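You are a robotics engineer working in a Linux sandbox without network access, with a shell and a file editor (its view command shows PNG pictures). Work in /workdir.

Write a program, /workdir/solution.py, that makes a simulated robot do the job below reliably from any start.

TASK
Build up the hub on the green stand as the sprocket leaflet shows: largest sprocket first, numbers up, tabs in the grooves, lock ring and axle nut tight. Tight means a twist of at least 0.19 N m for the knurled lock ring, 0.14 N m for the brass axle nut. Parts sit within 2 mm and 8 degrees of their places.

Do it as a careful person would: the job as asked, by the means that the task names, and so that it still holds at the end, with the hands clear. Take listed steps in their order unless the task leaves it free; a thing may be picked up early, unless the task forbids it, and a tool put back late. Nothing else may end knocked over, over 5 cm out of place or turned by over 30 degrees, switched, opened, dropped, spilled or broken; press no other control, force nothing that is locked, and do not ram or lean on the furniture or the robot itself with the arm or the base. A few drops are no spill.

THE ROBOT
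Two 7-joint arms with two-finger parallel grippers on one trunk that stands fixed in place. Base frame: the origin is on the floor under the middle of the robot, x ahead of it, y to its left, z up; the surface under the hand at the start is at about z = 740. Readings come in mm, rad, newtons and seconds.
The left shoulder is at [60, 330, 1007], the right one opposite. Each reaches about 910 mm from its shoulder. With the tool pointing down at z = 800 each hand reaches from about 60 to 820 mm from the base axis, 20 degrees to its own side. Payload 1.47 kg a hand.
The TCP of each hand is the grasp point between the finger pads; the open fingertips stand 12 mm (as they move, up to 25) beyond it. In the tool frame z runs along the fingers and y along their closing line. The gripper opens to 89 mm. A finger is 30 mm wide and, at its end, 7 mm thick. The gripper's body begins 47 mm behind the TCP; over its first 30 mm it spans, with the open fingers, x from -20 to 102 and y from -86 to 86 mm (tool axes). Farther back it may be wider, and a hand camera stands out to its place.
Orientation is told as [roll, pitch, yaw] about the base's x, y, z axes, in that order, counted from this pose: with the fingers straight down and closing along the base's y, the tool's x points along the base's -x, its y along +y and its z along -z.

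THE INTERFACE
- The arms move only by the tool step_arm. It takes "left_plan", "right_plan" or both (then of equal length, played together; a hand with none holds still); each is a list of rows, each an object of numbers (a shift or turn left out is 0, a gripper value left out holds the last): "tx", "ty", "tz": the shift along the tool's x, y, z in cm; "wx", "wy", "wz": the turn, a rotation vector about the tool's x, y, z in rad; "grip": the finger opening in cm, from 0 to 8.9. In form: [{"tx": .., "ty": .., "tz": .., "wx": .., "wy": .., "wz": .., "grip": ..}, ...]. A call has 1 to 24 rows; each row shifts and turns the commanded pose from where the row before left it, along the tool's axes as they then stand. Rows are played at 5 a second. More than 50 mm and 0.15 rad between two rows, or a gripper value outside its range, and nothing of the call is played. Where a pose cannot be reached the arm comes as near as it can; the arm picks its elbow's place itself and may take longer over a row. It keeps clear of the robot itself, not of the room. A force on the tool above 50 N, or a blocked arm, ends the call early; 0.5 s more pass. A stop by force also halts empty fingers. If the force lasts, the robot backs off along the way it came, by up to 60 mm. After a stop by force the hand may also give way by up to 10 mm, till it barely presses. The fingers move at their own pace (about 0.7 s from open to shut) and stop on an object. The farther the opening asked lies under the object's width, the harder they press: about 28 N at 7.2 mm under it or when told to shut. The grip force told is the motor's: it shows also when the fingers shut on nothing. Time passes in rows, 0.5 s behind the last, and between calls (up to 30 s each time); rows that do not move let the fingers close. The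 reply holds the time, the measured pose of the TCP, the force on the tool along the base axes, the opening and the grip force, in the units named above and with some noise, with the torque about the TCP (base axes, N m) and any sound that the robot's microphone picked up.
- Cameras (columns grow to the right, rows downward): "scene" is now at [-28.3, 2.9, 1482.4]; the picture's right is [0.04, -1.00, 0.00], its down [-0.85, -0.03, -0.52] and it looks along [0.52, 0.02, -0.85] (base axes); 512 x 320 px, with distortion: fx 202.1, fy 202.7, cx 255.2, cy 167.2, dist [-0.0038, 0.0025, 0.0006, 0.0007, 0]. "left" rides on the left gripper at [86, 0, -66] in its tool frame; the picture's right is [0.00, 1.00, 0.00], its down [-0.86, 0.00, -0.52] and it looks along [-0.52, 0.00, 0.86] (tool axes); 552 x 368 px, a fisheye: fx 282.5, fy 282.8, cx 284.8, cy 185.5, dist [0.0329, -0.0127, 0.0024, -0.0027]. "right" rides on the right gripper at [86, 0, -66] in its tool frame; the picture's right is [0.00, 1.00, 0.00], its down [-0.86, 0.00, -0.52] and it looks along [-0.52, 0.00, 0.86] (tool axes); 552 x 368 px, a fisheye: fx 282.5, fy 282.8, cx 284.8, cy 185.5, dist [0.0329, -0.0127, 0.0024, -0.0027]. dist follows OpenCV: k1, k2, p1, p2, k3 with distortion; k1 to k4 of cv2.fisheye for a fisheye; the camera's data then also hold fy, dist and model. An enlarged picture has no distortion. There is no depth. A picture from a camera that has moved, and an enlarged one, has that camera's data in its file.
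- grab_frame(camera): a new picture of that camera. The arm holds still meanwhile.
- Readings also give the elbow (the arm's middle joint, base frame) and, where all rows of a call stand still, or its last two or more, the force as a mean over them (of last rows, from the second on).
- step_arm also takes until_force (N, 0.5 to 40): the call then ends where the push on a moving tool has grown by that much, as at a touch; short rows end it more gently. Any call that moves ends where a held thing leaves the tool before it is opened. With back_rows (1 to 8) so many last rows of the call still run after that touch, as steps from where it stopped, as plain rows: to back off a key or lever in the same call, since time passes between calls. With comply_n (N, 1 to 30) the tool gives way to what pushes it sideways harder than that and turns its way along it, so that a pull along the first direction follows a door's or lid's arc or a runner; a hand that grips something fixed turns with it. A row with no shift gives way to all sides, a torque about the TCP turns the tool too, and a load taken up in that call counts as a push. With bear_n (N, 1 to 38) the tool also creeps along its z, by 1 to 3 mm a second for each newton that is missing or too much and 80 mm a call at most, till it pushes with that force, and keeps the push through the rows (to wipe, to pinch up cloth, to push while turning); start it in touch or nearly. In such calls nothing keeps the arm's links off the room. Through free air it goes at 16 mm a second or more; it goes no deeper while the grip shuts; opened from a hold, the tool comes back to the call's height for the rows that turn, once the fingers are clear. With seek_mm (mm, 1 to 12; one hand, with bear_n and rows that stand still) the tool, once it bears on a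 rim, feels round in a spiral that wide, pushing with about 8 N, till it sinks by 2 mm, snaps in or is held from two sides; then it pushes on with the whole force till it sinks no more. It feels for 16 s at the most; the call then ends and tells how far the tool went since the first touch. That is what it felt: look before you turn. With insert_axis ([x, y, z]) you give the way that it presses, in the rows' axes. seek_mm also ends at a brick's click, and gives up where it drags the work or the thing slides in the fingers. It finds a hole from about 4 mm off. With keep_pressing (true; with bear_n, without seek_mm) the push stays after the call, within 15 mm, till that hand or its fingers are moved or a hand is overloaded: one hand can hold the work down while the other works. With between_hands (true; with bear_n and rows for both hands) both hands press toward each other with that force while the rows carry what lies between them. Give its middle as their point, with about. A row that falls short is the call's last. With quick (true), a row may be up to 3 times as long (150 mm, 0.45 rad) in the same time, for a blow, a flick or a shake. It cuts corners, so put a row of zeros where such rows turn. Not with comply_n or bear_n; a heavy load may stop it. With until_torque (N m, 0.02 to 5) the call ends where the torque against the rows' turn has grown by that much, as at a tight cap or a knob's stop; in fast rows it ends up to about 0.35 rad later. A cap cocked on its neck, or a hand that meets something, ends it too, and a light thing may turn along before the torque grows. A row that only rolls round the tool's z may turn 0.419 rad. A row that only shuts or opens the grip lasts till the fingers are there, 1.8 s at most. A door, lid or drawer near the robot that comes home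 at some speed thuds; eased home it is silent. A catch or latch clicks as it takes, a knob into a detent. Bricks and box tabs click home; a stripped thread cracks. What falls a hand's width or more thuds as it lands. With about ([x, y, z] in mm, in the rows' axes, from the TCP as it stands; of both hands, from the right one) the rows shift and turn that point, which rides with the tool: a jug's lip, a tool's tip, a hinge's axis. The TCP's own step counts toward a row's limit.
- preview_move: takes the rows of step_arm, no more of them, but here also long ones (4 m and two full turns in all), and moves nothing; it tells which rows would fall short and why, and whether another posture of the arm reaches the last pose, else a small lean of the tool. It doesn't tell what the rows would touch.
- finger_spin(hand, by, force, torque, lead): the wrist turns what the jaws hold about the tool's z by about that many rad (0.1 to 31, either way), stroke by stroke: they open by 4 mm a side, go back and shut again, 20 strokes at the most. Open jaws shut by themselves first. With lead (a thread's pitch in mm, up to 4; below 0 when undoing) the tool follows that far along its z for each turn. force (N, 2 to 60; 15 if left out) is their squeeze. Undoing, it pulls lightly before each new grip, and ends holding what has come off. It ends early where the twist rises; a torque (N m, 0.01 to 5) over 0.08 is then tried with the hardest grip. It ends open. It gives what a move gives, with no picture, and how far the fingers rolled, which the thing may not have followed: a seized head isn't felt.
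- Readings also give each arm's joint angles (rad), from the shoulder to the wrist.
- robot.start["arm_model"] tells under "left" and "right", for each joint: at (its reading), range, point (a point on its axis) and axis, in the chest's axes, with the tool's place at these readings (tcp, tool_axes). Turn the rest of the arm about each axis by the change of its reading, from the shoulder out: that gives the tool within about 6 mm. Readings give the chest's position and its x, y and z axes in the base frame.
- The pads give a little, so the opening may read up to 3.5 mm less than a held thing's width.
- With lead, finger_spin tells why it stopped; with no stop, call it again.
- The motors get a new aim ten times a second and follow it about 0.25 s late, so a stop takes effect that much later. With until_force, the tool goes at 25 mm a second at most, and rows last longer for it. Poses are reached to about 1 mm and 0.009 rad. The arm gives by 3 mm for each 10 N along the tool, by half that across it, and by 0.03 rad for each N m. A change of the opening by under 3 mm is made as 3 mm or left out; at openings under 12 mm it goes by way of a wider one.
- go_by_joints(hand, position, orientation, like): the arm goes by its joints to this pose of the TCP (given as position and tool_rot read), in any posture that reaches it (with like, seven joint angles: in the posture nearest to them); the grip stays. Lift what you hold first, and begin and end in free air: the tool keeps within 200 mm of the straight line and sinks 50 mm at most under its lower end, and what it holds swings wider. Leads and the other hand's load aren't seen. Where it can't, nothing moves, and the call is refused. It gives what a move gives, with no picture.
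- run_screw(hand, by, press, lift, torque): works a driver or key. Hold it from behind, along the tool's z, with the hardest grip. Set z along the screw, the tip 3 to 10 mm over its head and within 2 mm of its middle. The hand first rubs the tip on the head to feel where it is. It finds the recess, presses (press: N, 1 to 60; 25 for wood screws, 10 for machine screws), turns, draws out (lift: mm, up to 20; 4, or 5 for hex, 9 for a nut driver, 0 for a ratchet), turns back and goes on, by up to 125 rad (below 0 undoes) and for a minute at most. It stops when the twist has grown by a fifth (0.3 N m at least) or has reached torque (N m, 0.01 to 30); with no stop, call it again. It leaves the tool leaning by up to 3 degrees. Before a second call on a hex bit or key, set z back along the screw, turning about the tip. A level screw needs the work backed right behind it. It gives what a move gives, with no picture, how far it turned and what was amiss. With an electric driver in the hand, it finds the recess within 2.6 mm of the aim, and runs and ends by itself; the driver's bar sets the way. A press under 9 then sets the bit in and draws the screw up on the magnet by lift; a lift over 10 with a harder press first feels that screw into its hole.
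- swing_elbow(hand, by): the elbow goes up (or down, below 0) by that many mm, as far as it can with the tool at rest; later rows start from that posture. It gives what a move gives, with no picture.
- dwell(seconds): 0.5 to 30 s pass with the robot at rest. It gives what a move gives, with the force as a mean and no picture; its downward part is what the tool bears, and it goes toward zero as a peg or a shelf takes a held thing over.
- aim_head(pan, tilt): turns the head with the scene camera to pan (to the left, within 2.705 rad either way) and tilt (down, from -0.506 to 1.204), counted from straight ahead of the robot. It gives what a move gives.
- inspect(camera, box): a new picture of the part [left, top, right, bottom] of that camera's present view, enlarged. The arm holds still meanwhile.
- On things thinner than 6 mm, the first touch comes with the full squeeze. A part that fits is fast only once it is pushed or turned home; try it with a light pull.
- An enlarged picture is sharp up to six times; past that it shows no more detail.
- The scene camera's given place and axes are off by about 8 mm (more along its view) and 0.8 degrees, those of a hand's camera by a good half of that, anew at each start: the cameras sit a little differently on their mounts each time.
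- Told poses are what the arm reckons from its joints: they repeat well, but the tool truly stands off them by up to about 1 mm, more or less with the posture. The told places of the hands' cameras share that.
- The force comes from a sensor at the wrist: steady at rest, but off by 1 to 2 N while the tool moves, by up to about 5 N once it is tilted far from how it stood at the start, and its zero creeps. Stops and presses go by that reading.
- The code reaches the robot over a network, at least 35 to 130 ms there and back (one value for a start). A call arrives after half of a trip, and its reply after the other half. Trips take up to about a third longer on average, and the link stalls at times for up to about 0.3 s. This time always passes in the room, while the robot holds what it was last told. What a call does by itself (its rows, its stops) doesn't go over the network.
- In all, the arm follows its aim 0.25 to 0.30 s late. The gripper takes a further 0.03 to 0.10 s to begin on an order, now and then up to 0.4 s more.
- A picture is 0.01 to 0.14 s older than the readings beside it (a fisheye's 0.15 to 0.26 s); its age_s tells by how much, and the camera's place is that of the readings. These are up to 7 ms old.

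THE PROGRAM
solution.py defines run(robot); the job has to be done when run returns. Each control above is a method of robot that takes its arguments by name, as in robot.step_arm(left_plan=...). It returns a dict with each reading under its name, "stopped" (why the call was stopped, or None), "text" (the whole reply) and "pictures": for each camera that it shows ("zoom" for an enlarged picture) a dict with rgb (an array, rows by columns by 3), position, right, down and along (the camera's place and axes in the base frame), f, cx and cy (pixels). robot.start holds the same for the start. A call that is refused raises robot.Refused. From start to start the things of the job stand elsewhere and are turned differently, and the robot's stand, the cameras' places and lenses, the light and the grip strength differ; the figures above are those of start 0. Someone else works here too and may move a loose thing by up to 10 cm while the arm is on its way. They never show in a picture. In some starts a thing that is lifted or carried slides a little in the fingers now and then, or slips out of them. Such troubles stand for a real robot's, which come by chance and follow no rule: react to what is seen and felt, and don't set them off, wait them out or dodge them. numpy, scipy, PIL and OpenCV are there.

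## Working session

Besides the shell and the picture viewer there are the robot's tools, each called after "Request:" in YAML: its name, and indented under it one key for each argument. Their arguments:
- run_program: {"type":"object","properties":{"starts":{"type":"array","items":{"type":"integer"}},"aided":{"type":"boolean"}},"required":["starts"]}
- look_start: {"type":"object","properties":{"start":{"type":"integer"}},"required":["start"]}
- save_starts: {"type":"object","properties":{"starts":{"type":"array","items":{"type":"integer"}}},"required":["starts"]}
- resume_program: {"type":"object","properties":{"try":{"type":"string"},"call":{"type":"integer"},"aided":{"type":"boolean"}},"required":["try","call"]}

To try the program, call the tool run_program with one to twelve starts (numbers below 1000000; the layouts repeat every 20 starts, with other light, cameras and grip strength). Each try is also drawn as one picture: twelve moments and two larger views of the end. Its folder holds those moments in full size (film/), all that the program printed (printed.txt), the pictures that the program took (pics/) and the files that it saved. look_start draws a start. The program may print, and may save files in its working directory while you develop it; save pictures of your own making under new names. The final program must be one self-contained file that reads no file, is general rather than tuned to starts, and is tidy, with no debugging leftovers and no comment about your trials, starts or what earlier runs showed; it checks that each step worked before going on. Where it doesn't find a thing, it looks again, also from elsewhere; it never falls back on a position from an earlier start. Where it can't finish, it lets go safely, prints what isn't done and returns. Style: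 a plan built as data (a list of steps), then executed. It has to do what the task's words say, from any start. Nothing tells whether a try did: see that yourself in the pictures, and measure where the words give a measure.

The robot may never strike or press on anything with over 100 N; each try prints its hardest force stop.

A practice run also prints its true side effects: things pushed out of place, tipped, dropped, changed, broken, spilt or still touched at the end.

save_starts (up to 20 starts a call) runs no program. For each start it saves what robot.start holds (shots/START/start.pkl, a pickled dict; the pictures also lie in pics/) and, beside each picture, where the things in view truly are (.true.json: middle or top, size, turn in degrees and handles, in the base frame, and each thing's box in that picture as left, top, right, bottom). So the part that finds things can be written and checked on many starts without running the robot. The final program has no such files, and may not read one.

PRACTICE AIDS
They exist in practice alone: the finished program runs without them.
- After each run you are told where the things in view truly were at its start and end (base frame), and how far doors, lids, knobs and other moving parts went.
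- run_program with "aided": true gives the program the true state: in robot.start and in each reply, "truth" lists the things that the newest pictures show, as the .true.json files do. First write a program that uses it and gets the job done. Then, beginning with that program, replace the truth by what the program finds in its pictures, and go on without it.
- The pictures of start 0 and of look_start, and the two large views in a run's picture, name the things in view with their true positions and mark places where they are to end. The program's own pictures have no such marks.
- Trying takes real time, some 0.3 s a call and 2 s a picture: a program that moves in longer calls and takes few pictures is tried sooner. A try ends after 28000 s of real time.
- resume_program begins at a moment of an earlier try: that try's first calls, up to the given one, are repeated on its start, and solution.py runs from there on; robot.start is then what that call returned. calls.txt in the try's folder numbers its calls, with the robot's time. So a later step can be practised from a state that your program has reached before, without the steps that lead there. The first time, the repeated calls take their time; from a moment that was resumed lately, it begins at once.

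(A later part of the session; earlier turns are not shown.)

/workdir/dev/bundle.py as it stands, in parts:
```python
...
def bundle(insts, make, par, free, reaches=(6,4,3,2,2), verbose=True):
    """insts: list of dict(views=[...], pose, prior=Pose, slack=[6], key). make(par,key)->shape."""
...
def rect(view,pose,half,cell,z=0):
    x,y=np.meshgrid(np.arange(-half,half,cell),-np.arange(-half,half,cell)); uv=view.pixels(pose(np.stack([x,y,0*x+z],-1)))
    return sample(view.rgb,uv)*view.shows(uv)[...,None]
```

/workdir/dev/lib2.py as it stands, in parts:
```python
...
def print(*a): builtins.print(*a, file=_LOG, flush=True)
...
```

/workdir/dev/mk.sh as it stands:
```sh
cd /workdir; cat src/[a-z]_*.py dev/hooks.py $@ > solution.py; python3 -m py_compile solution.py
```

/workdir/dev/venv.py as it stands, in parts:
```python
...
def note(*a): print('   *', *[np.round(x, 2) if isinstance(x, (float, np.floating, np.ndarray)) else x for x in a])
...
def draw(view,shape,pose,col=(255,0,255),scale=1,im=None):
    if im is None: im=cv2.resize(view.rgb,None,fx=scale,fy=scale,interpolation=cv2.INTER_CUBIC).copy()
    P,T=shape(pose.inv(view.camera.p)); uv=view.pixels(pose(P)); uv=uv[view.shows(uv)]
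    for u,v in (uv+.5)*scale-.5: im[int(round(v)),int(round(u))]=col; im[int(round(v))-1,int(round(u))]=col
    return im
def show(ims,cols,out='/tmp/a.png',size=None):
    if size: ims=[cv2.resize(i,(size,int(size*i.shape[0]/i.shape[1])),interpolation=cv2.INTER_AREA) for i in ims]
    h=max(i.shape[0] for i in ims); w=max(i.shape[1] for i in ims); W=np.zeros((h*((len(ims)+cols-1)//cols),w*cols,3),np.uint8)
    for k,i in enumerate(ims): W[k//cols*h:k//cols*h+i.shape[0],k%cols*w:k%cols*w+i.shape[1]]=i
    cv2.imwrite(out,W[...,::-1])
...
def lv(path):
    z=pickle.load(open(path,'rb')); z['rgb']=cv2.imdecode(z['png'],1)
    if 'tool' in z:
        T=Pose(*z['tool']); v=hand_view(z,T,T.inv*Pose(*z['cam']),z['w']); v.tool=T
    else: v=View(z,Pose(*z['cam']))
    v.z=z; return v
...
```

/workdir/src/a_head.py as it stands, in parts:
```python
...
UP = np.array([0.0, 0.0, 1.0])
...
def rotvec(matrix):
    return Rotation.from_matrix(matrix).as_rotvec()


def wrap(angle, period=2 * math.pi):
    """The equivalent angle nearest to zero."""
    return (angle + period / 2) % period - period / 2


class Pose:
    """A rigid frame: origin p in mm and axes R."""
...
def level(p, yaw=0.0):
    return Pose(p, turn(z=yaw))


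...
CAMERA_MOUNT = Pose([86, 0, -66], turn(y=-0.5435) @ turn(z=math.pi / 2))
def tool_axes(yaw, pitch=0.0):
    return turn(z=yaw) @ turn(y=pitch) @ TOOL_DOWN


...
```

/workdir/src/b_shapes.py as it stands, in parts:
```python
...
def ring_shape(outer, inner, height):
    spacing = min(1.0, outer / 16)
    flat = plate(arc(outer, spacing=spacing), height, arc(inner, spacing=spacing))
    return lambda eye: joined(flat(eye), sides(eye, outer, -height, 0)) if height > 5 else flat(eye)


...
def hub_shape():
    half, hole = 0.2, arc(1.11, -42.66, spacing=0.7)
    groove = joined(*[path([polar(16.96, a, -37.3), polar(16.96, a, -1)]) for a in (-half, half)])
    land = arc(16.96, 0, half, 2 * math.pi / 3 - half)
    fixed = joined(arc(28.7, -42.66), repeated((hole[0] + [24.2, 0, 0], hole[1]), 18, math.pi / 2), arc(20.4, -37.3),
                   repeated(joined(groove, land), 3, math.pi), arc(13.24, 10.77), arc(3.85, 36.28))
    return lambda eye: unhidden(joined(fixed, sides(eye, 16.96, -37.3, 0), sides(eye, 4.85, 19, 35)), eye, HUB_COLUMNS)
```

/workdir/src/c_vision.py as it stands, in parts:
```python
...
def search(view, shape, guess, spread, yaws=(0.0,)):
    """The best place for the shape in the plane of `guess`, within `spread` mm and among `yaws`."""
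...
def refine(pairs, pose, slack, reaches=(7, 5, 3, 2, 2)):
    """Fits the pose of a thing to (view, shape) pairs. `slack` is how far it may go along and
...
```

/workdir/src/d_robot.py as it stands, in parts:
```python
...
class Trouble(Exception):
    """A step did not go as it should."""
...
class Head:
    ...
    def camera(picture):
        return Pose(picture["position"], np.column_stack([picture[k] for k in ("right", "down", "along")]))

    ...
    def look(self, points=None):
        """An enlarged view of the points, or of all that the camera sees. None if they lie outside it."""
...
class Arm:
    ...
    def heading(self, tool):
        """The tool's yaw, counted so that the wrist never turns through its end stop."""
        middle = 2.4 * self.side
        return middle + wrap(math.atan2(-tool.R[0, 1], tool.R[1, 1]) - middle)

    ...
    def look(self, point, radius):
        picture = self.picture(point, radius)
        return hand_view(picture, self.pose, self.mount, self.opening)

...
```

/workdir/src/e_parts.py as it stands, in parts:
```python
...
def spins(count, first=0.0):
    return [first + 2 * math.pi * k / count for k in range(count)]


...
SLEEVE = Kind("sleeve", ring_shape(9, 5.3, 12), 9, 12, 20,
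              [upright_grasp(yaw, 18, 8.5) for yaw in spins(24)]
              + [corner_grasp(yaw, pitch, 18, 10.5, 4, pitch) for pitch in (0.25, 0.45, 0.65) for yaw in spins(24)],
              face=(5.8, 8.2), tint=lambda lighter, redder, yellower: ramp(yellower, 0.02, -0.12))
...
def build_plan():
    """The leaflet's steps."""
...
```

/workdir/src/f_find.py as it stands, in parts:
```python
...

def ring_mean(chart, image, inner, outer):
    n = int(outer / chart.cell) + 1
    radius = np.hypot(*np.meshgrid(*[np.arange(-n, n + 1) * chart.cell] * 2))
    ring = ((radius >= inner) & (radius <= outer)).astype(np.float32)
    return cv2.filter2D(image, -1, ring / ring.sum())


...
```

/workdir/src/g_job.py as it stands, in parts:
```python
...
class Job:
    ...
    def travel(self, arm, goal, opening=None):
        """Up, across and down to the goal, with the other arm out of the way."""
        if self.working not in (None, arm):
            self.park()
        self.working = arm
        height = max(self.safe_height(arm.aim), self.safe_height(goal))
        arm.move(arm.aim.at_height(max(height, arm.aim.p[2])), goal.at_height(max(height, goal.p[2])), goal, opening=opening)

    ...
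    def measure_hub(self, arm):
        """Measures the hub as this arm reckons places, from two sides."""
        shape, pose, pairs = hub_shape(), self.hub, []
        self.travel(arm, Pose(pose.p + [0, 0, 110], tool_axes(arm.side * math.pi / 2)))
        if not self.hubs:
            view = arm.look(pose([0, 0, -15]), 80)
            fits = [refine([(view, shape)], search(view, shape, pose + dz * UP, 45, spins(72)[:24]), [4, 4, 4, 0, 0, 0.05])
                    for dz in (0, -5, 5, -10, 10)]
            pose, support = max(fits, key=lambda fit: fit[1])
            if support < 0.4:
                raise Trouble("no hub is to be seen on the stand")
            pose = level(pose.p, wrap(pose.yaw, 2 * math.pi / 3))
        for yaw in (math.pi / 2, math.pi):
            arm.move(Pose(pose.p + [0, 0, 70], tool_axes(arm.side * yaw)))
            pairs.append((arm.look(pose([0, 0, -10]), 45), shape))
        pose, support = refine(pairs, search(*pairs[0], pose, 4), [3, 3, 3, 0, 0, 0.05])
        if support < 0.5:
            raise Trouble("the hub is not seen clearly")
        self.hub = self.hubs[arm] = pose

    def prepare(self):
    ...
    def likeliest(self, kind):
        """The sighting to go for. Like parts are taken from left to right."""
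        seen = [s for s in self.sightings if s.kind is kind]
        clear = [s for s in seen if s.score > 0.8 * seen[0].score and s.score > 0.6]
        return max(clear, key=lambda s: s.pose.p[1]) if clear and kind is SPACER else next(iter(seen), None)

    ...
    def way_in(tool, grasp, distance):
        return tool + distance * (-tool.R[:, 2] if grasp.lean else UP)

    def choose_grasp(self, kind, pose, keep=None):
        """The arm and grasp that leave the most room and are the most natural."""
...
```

```bash
cd /workdir && cat > /tmp/v.py <<'E'
exec(open('/workdir/dev/venv.py').read())
fs=['runs/023_start11/v018.pkl','runs/023_start11/v020.pkl','runs/023_start11/v022.pkl','runs/023_start0/v057.pkl','runs/023_start0/v054.pkl','runs/023_start0/v077.pkl']
vs=[lv(f) for f in fs]
show([v.rgb for v in vs],3,size=600)
E
python3 /tmp/v.py; ls runs/023_start0; grep -n "" runs/023_start0/calls.txt | tail -5
```

```text
calls.txt
film
film.png
h003.pkl
h004.pkl
h005.pkl
h006.pkl
h007.pkl
h008.pkl
h009.pkl
log.txt
pics
printed.txt
solution.py
v018.pkl
v020.pkl
v022.pkl
v033.pkl
v035.pkl
v037.pkl
v039.pkl
v041.pkl
v048.pkl
v054.pkl
v057.pkl
v060.pkl
v062.pkl
v069.pkl
v077.pkl
75:75 313.4 s finger_spin
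76:76 343.7 s finger_spin
77:77 344.9 s step_arm
78:78 346.5 s step_arm
79:79 346.5 s inspect
```

View /tmp/a.png

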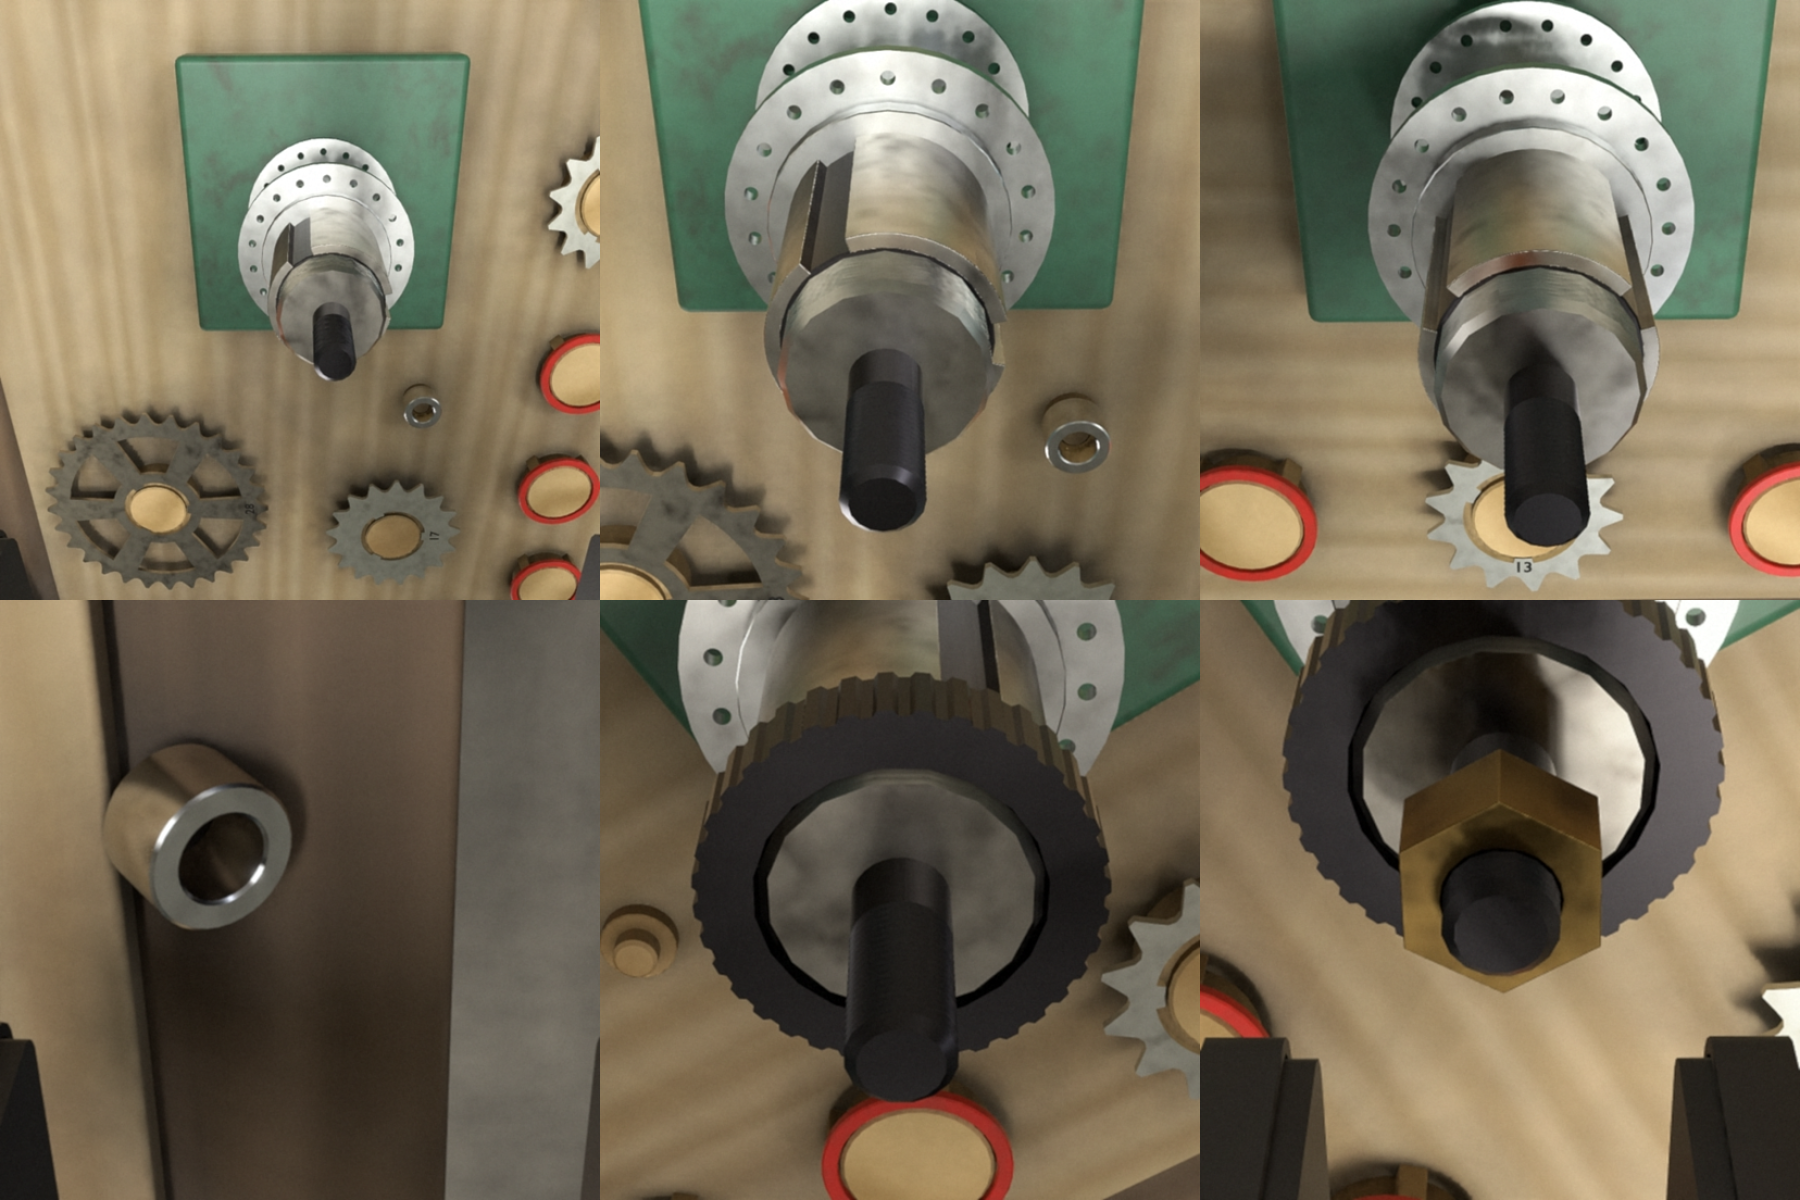

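```bash
cd /workdir && cat dev/bundle.py; cat > /tmp/v.py <<'E'
exec(open('/workdir/dev/venv.py').read())
fs=['runs/023_start11/v018.pkl','runs/023_start11/v020.pkl','runs/023_start11/v022.pkl']
vs=[lv(f) for f in fs]
shape=hub_shape(); pose=level([542,22,874])
v=vs[0]
print((v.tool.inv*v.camera).p, rotvec(CAMERA_MOUNT.R.T@(v.tool.inv*v.camera).R)*57.3)
for dz in (0,-5,5,-10,10):
    s=search(v,shape,pose+dz*UP,45,spins(72)[:24]); p,sup=refine([(v,shape)],s,[4,4,4,0,0,.05]); print(dz,s.p,s.yaw,p.p,p.yaw,sup)
    p,sup=refine([(w,shape) for w in vs],s,[4,4,4,0,0,.05]); print('   ',p.p,p.yaw,sup)
p,sup=refine([(w,shape) for w in vs],level([535,10,875]),[4,4,4,0,0,.05]); print('   ',p.p,p.yaw,sup)
show([draw(w,shape,p) for w in vs],3)
E
python3 /tmp/v.py
```

```text
exec(open('/workdir/dev/venv.py').read())
from scipy.spatial import cKDTree
MOUNTS=mounts()
def bundle(insts, make, par, free, reaches=(6,4,3,2,2), verbose=True):
    """insts: list of dict(views=[...], pose, prior=Pose, slack=[6], key). make(par,key)->shape."""
    for reach in reaches:
        n=len(free); Hs=np.eye(n)*1e-2; gs=np.zeros(n); back=[]; res=[]
        for I in insts:
            pose=I['pose']; rows=[];offs=[];cl=[]
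            for view in I['views']:
                eye=pose.inv(view.camera.p); P,T=make(par,I['key'])(eye)
                ok=view.shows(view.pixels(pose(P)),reach+3); P,T=P[ok],T[ok]
                uv=view.pixels(pose(P)); N=(view.pixels(pose(P+0.01*T))-uv)[:,::-1]*[1,-1]; N/=np.linalg.norm(N,axis=1,keepdims=True)+1e-12
                off,clear,rise=view.edges_near(uv,N,reach)
                pull=np.stack([((view.pixels(pose(P+0.01*a))-uv)*N).sum(1)*100 for a in np.eye(3)],1)
                D=[]
                for k in free:
                    q=dict(par); q[k]+=0.004; P2,_=make(q,I['key'])(eye); j=cKDTree(P2).query(P)[1]
                    d=((view.pixels(pose(P2[j]))-uv)*N).sum(1)/0.004; d[np.linalg.norm(P2[j]-P,axis=1)>0.15]=0; D.append(d)
                rows.append(np.column_stack([pull,np.cross(P,pull),rise]+D)); offs.append(off); cl.append(clear)
            A=np.vstack(rows); off=np.concatenate(offs); clear=np.concatenate(cl)
            dev=I['prior'].inv*pose; mv=np.r_[dev.p,rotvec(dev.R),0]
            S=np.diag(np.r_[1/np.array(I['slack'])**2,4.0])*np.diag([30]*6+[1])
            step=np.zeros(7)
            for wd in reach*np.array([0.6,0.4,0.3]):
                w=clear**2/(1+((off-A[:,:7]@step)/wd)**2)**2
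                step=np.linalg.solve(A[:,:7].T*w@A[:,:7]+S,A[:,:7].T*w@off-S@mv)
            Hh=A.T*w@A; g=A.T*w@off; Hpp=Hh[:7,:7]+S; gp=g[:7]-S@mv; Hi=np.linalg.inv(Hpp)
            Hs+=Hh[7:,7:]-Hh[7:,:7]@Hi@Hh[:7,7:]; gs+=g[7:]-Hh[7:,:7]@Hi@gp; back.append((Hi,gp,Hh[:7,7:]))
            I['support']=np.mean((abs(off-A[:,:7]@step)<0.9)&(clear>0.3)); I['glare']=step[6]
        d=np.linalg.solve(Hs,gs) if n else np.zeros(0)
        for k,v in zip(free,d): par[k]+=v
        for I,(Hi,gp,B) in zip(insts,back):
            st=Hi@(gp-B@d); I['pose']=I['pose']*Pose(st[:3],turn(*st[3:6]))
        if verbose: print(reach,{k:round(par[k],3) for k in free},'sup',np.round(np.mean([I['support'] for I in insts]),3))
    return par
def rect(view,pose,half,cell,z=0):
    x,y=np.meshgrid(np.arange(-half,half,cell),-np.arange(-half,half,cell)); uv=view.pixels(pose(np.stack([x,y,0*x+z],-1)))
    return sample(view.rgb,uv)*view.shows(uv)[...,None]
[ 82.35   0.43 -70.32] [-0.06  0.24  0.37]
0 [535.7  12.9 874. ] 0.34906585039886584 [535.32  13.14 871.56] 0.3553177523988056 0.36851896042976556
    [535.83  12.79 874.82] 0.35706672760262514 0.25444061824386593
-5 [535.7  13.6 869. ] 0.6981317007977318 [535.38  14.2  866.84] 0.7047516845458766 0.37055109596488317
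    [535.61  13.42 868.87] 0.7047599627403166 0.2819131504956572
5 [535.7  11.5 879. ] 0.6981317007977318 [535.3   12.98 872.72] 0.6952854651190267 0.3707495089601307
    [535.69  11.45 879.47] 0.7045155156737474 0.2036289660764879
-10 [533.6  15.  864. ] 0.08726646259971647 [532.57  15.12 866.34] 0.1064265177156414 0.45771314542792996
    [533.01  14.67 864.35] 0.10371497027519413 0.2606034374110264
10 [535.7  10.8 884. ] 0.6981317007977318 [535.32  13.35 875.86] 0.7471631005954529 0.3720718398440198
    [535.91  10.57 884.24] 0.7164906125504302 0.2077855352971137
    [534.66   9.85 875.3 ] -0.0025528084351892 0.6789517900660417
```

View /tmp/a.png

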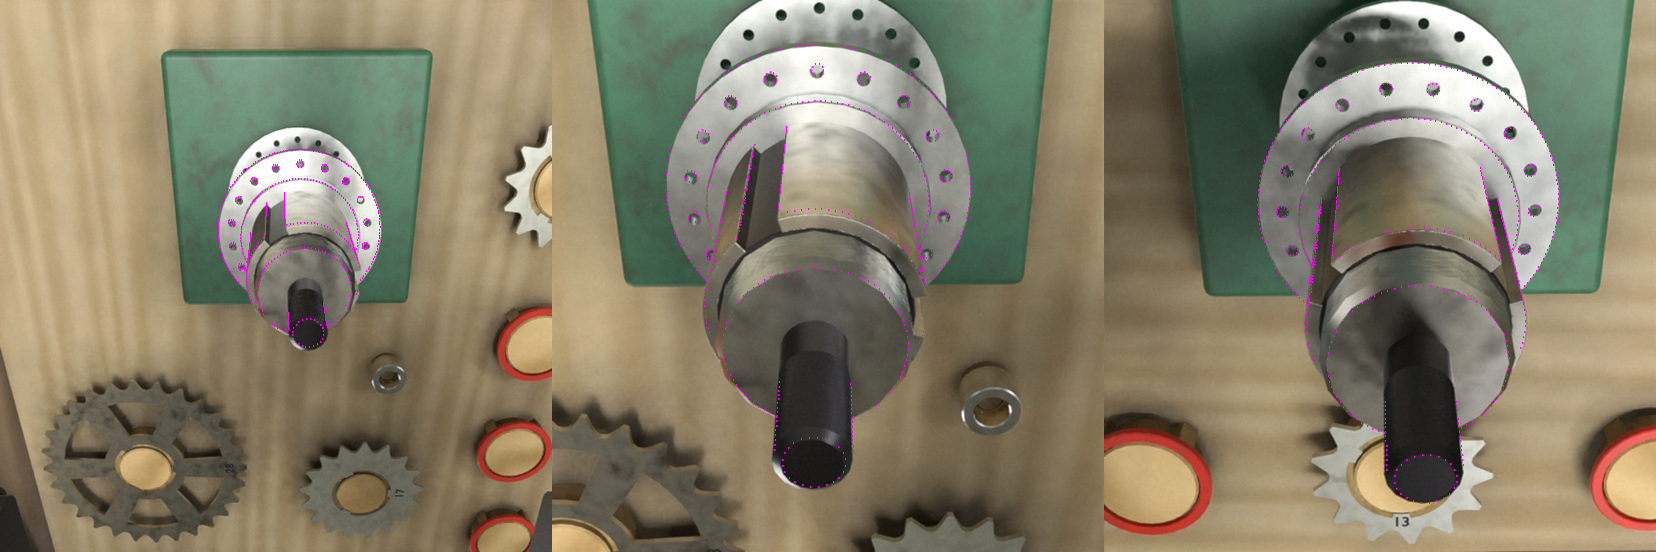

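```bash
cd /workdir && cat > /tmp/v.py <<'E'
exec(open('/workdir/dev/venv.py').read())
shape=hub_shape()
rng=np.random.default_rng(1)
def find_hub(view,guess):
    fits=[]
    for dz in (0,-5,5,-10,10):
        pose=guess+dz*UP
        for spread in (45,15,5):
            pose=search(view,shape,level(pose.p),spread,spins(72)[:24] if spread<10 else spins(18)[:6])
        fits.append(refine([(view,shape)],pose,[4,4,4,0,0,.05]))
    return fits
for f,t in (('runs/023_start11/v018.pkl',[534.7,9.85,875.3]),('runs/023_start0/v018.pkl',[435,-40.3,875])):
    v=lv(f)
    for k in range(6):
        g=level(t+rng.uniform(-1,1,3)*[30,30,8]); t0=time.time()
        fits=find_hub(v,g); p,s=max(fits,key=lambda f:f[1]); print(g.p-t,p.p-t,round(p.yaw,3),round(s,2),[round(f[1],2) for f in fits],round(time.time()-t0,1))
# sleeve
v=lv('runs/023_start0/v057.pkl')
for z in (750,753,756):
  for R in (8,9,10):
    for H in (11,13,15):
        sh=ring_shape(R,5.4,H); p=search(v,sh,level([250,41,z]),12); p,s=refine([(v,sh)],p,[3,3,2,.02,.02,0]); print(z,R,H,p.p,round(s,2))
E
python3 /tmp/v.py
```

```text
[ 0.71 27.03 -5.69] [-0.36  0.1   0.61] 0.003 0.82 [0.82, 0.82, 0.82, 0.45, 0.82] 1.6
[ 26.92 -11.29  -1.23] [-0.35  0.1   0.6 ] 0.003 0.82 [0.82, 0.82, 0.82, 0.47, 0.75] 1.7
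[19.66 -5.45  0.79] [-0.36  0.11  0.57] 0.004 0.82 [0.82, 0.82, 0.75, 0.82, 0.75] 1.8
[-28.35  15.21   0.61] [-0.36  0.12  0.52] 0.004 0.82 [0.75, 0.82, 0.77, 0.82, 0.75] 1.8
[-10.22  17.31  -3.15] [-0.36  0.11  0.57] 0.003 0.82 [0.75, 0.82, 0.82, 0.48, 0.77] 1.8
[ -2.79 -21.96  -1.55] [-0.36  0.13  0.49] 0.004 0.82 [0.75, 0.82, 0.75, 0.46, 0.77] 1.8
[-17.79 -14.26   4.01] [-0.34 -0.77  1.31] -0.002 0.84 [0.84, 0.84, 0.79, 0.84, 0.79] 1.8
[-13.18  -0.89   7.69] [-0.33 -0.75  1.23] -0.002 0.84 [0.78, 0.84, 0.79, 0.84, 0.41] 1.6
[27.7  13.49  0.66] [-0.34 -0.74  1.2 ] -0.001 0.84 [0.84, 0.84, 0.84, 0.84, 0.79] 1.4
[-13.39 -20.36   7.52] [-0.33 -0.75  1.23] -0.002 0.84 [0.79, 0.78, 0.79, 0.84, 0.41] 1.4
[  0.96 -23.05   1.98] [-0.34 -0.76  1.27] -0.001 0.84 [0.84, 0.84, 0.78, 0.84, 0.79] 1.6
[16.6   6.78  6.68] [-0.34 -0.77  1.28] -0.002 0.84 [0.78, 0.84, 0.79, 0.84, 0.77] 1.7
750 8 11 [251.37  42.44 749.  ] 0.28
750 8 13 [251.68  42.72 749.45] 0.22
750 8 15 [253.15  45.55 748.17] 0.24
750 9 11 [253.98  41.67 752.27] 0.27
750 9 13 [254.01  41.79 752.09] 0.26
750 9 15 [256.    45.04 748.47] 0.29
750 10 11 [253.96  42.13 751.08] 0.28
750 10 13 [254.01  42.39 750.71] 0.25
750 10 15 [253.98  42.21 750.97] 0.22
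753 8 11 [251.45  40.83 752.21] 0.23
753 8 13 [251.42  40.72 752.39] 0.18
753 8 15 [254.28  41.85 753.45] 0.26
753 9 11 [253.82  40.81 753.47] 0.28
753 9 13 [253.76  40.47 753.94] 0.31
753 9 15 [253.88  41.17 753.  ] 0.28
753 10 11 [253.59  40.74 753.13] 0.26
753 10 13 [253.72  41.   752.79] 0.23
753 10 15 [255.18  43.43 752.71] 0.2
756 8 11 [251.1   39.81 753.94] 0.23
756 8 13 [253.63  39.53 756.75] 0.25
756 8 15 [251.61  41.95 754.89] 0.3
756 9 11 [253.61  39.01 756.13] 0.29
756 9 13 [253.69  39.45 755.53] 0.29
756 9 15 [253.7   40.07 754.56] 0.27
756 10 11 [253.39  39.54 754.95] 0.26
756 10 13 [254.65  37.22 757.72] 0.24
756 10 15 [254.85  42.28 755.54] 0.2
```

```bash
cd /workdir && cat > /tmp/v.py <<'E'
exec(open('/workdir/dev/bundle.py').read())
v=lv('runs/023_start0/v057.pkl')
im=rect(v,level([252,41,753]),20,0.05).astype(np.uint8)
for k in range(0,801,100): im[:,min(k,799)]=255; im[min(k,799),:]=255
w=lv('runs/023_start11/v020.pkl')
im2=rect(w,level([485,105,770]),20,0.05).astype(np.uint8)
for k in range(0,801,100): im2[:,min(k,799)]=255; im2[min(k,799),:]=255
show([im,im2],2)
print(v.camera.p,w.camera.p)
E
python3 /tmp/v.py
```

```text
[237.32 -43.63 885.34] [ 532.59  -66.99 1005.96]
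```

View /tmp/a.png

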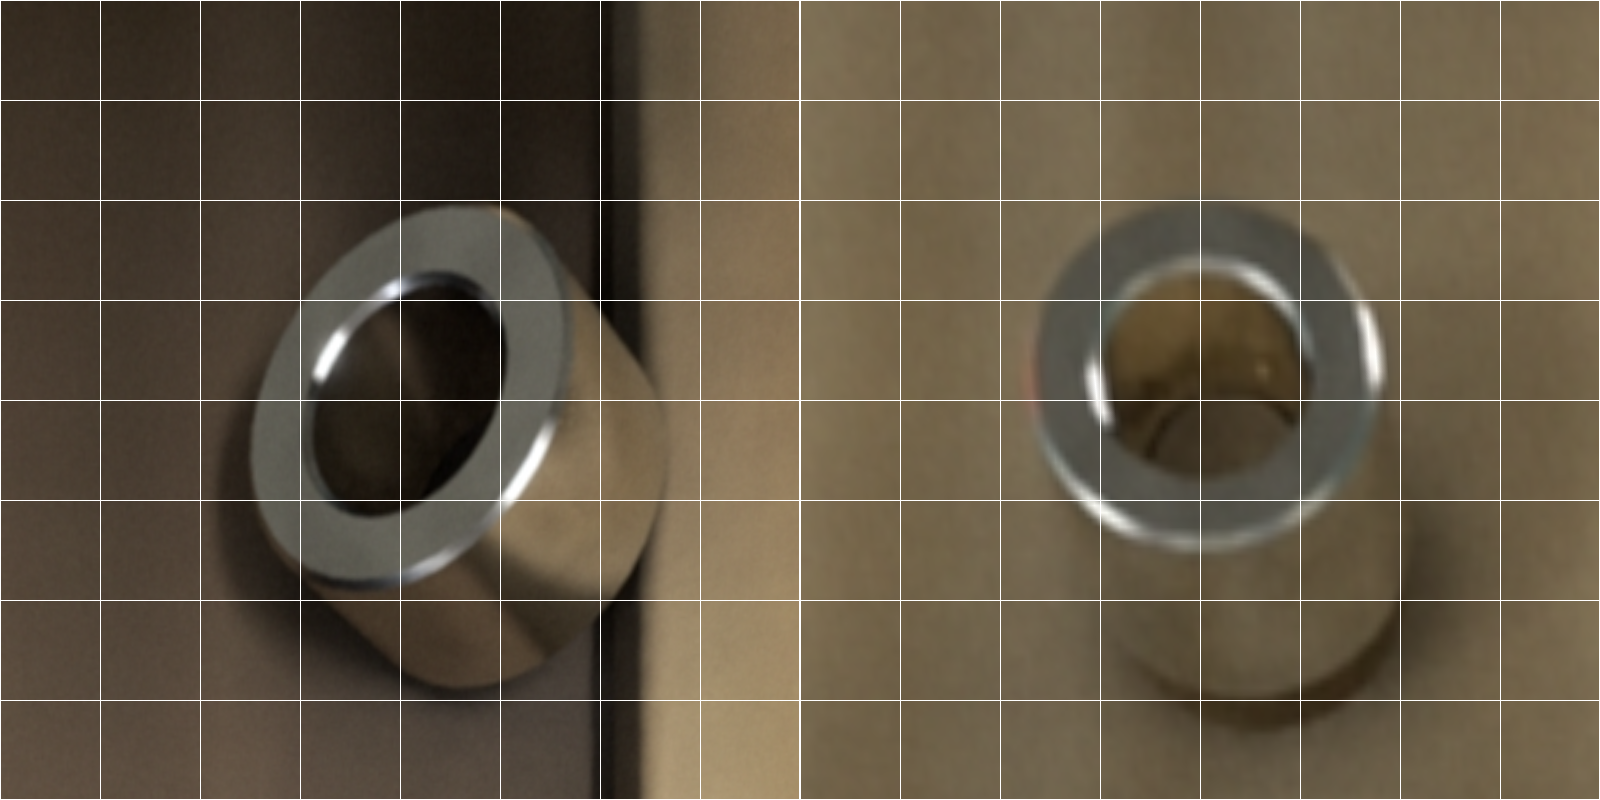

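```bash
cd /workdir && python3 - <<'E'
p='src/g_job.py'; s=open(p).read()
old=s[s.index("            view = arm.look(pose([0, 0, -15]), 80)"):s.index("            if support < 0.4:\n                raise Trouble(\"no hub")]
s=s.replace(old,"            pose, support = find_hub(arm.look(pose([0, 0, -15]), 80), pose)\n")
s=s.replace("            if support < 0.4:\n                raise Trouble(\"no hub","            if support < 0.5:\n                raise Trouble(\"no hub")
s=s.replace("            pose = level(pose.p, wrap(pose.yaw, 2 * math.pi / 3))\n","")
open(p,'w').write(s)
p='src/f_find.py'; s=open(p).read()
s=s.replace('''def ring_mean(''','''def find_hub(view, guess):
    """The hub's pose within some centimetres of the guess, and how well it fits."""
    shape, fits = hub_shape(), []
    for rise in range(-15, 16, 5):
        pose = guess + rise * UP
        for spread, yaws in ((45, spins(18)[:6]), (15, spins(18)[:6]), (5, spins(72)[:24])):
            pose = search(view, shape, level(pose.p), spread, yaws)
        fits.append(refine([(view, shape)], pose, [4, 4, 4, 0, 0, 0.05]))
    pose, support = max(fits, key=lambda fit: fit[1])
    return level(pose.p, wrap(pose.yaw, 2 * math.pi / 3)), support


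def ring_mean(''')
open(p,'w').write(s)
E
cat > dev/t2.py <<'E'
def run(robot):
    J = Job(robot, build_plan()); J.prepare()
    s = J.likeliest(SLEEVE)
    arm, grasp = J.choose_grasp(SLEEVE, s.pose)
    tool = J.way_in(s.pose * grasp.tool, grasp, 45)
    note('sleeve', s.pose.p, arm.name, arm.heading(tool), grasp.lean)
    J.travel(arm, tool, opening=60)
    arm.look(s.pose.p, 35)
    h = arm.heading(tool)
    h2 = h + (1.2 if abs(h + 1.2) < abs(h - 1.2) and abs(h) > 2.0 or (abs(h) <= 2.0 and h > 0) else -1.2)
    J.travel(arm, Pose(s.pose.p + [0, 0, 195], tool_axes(h2, -0.2)))
    arm.look(s.pose.p, 35)
E
sh dev/mk.sh dev/t2.py
```

```text
(no output)
```

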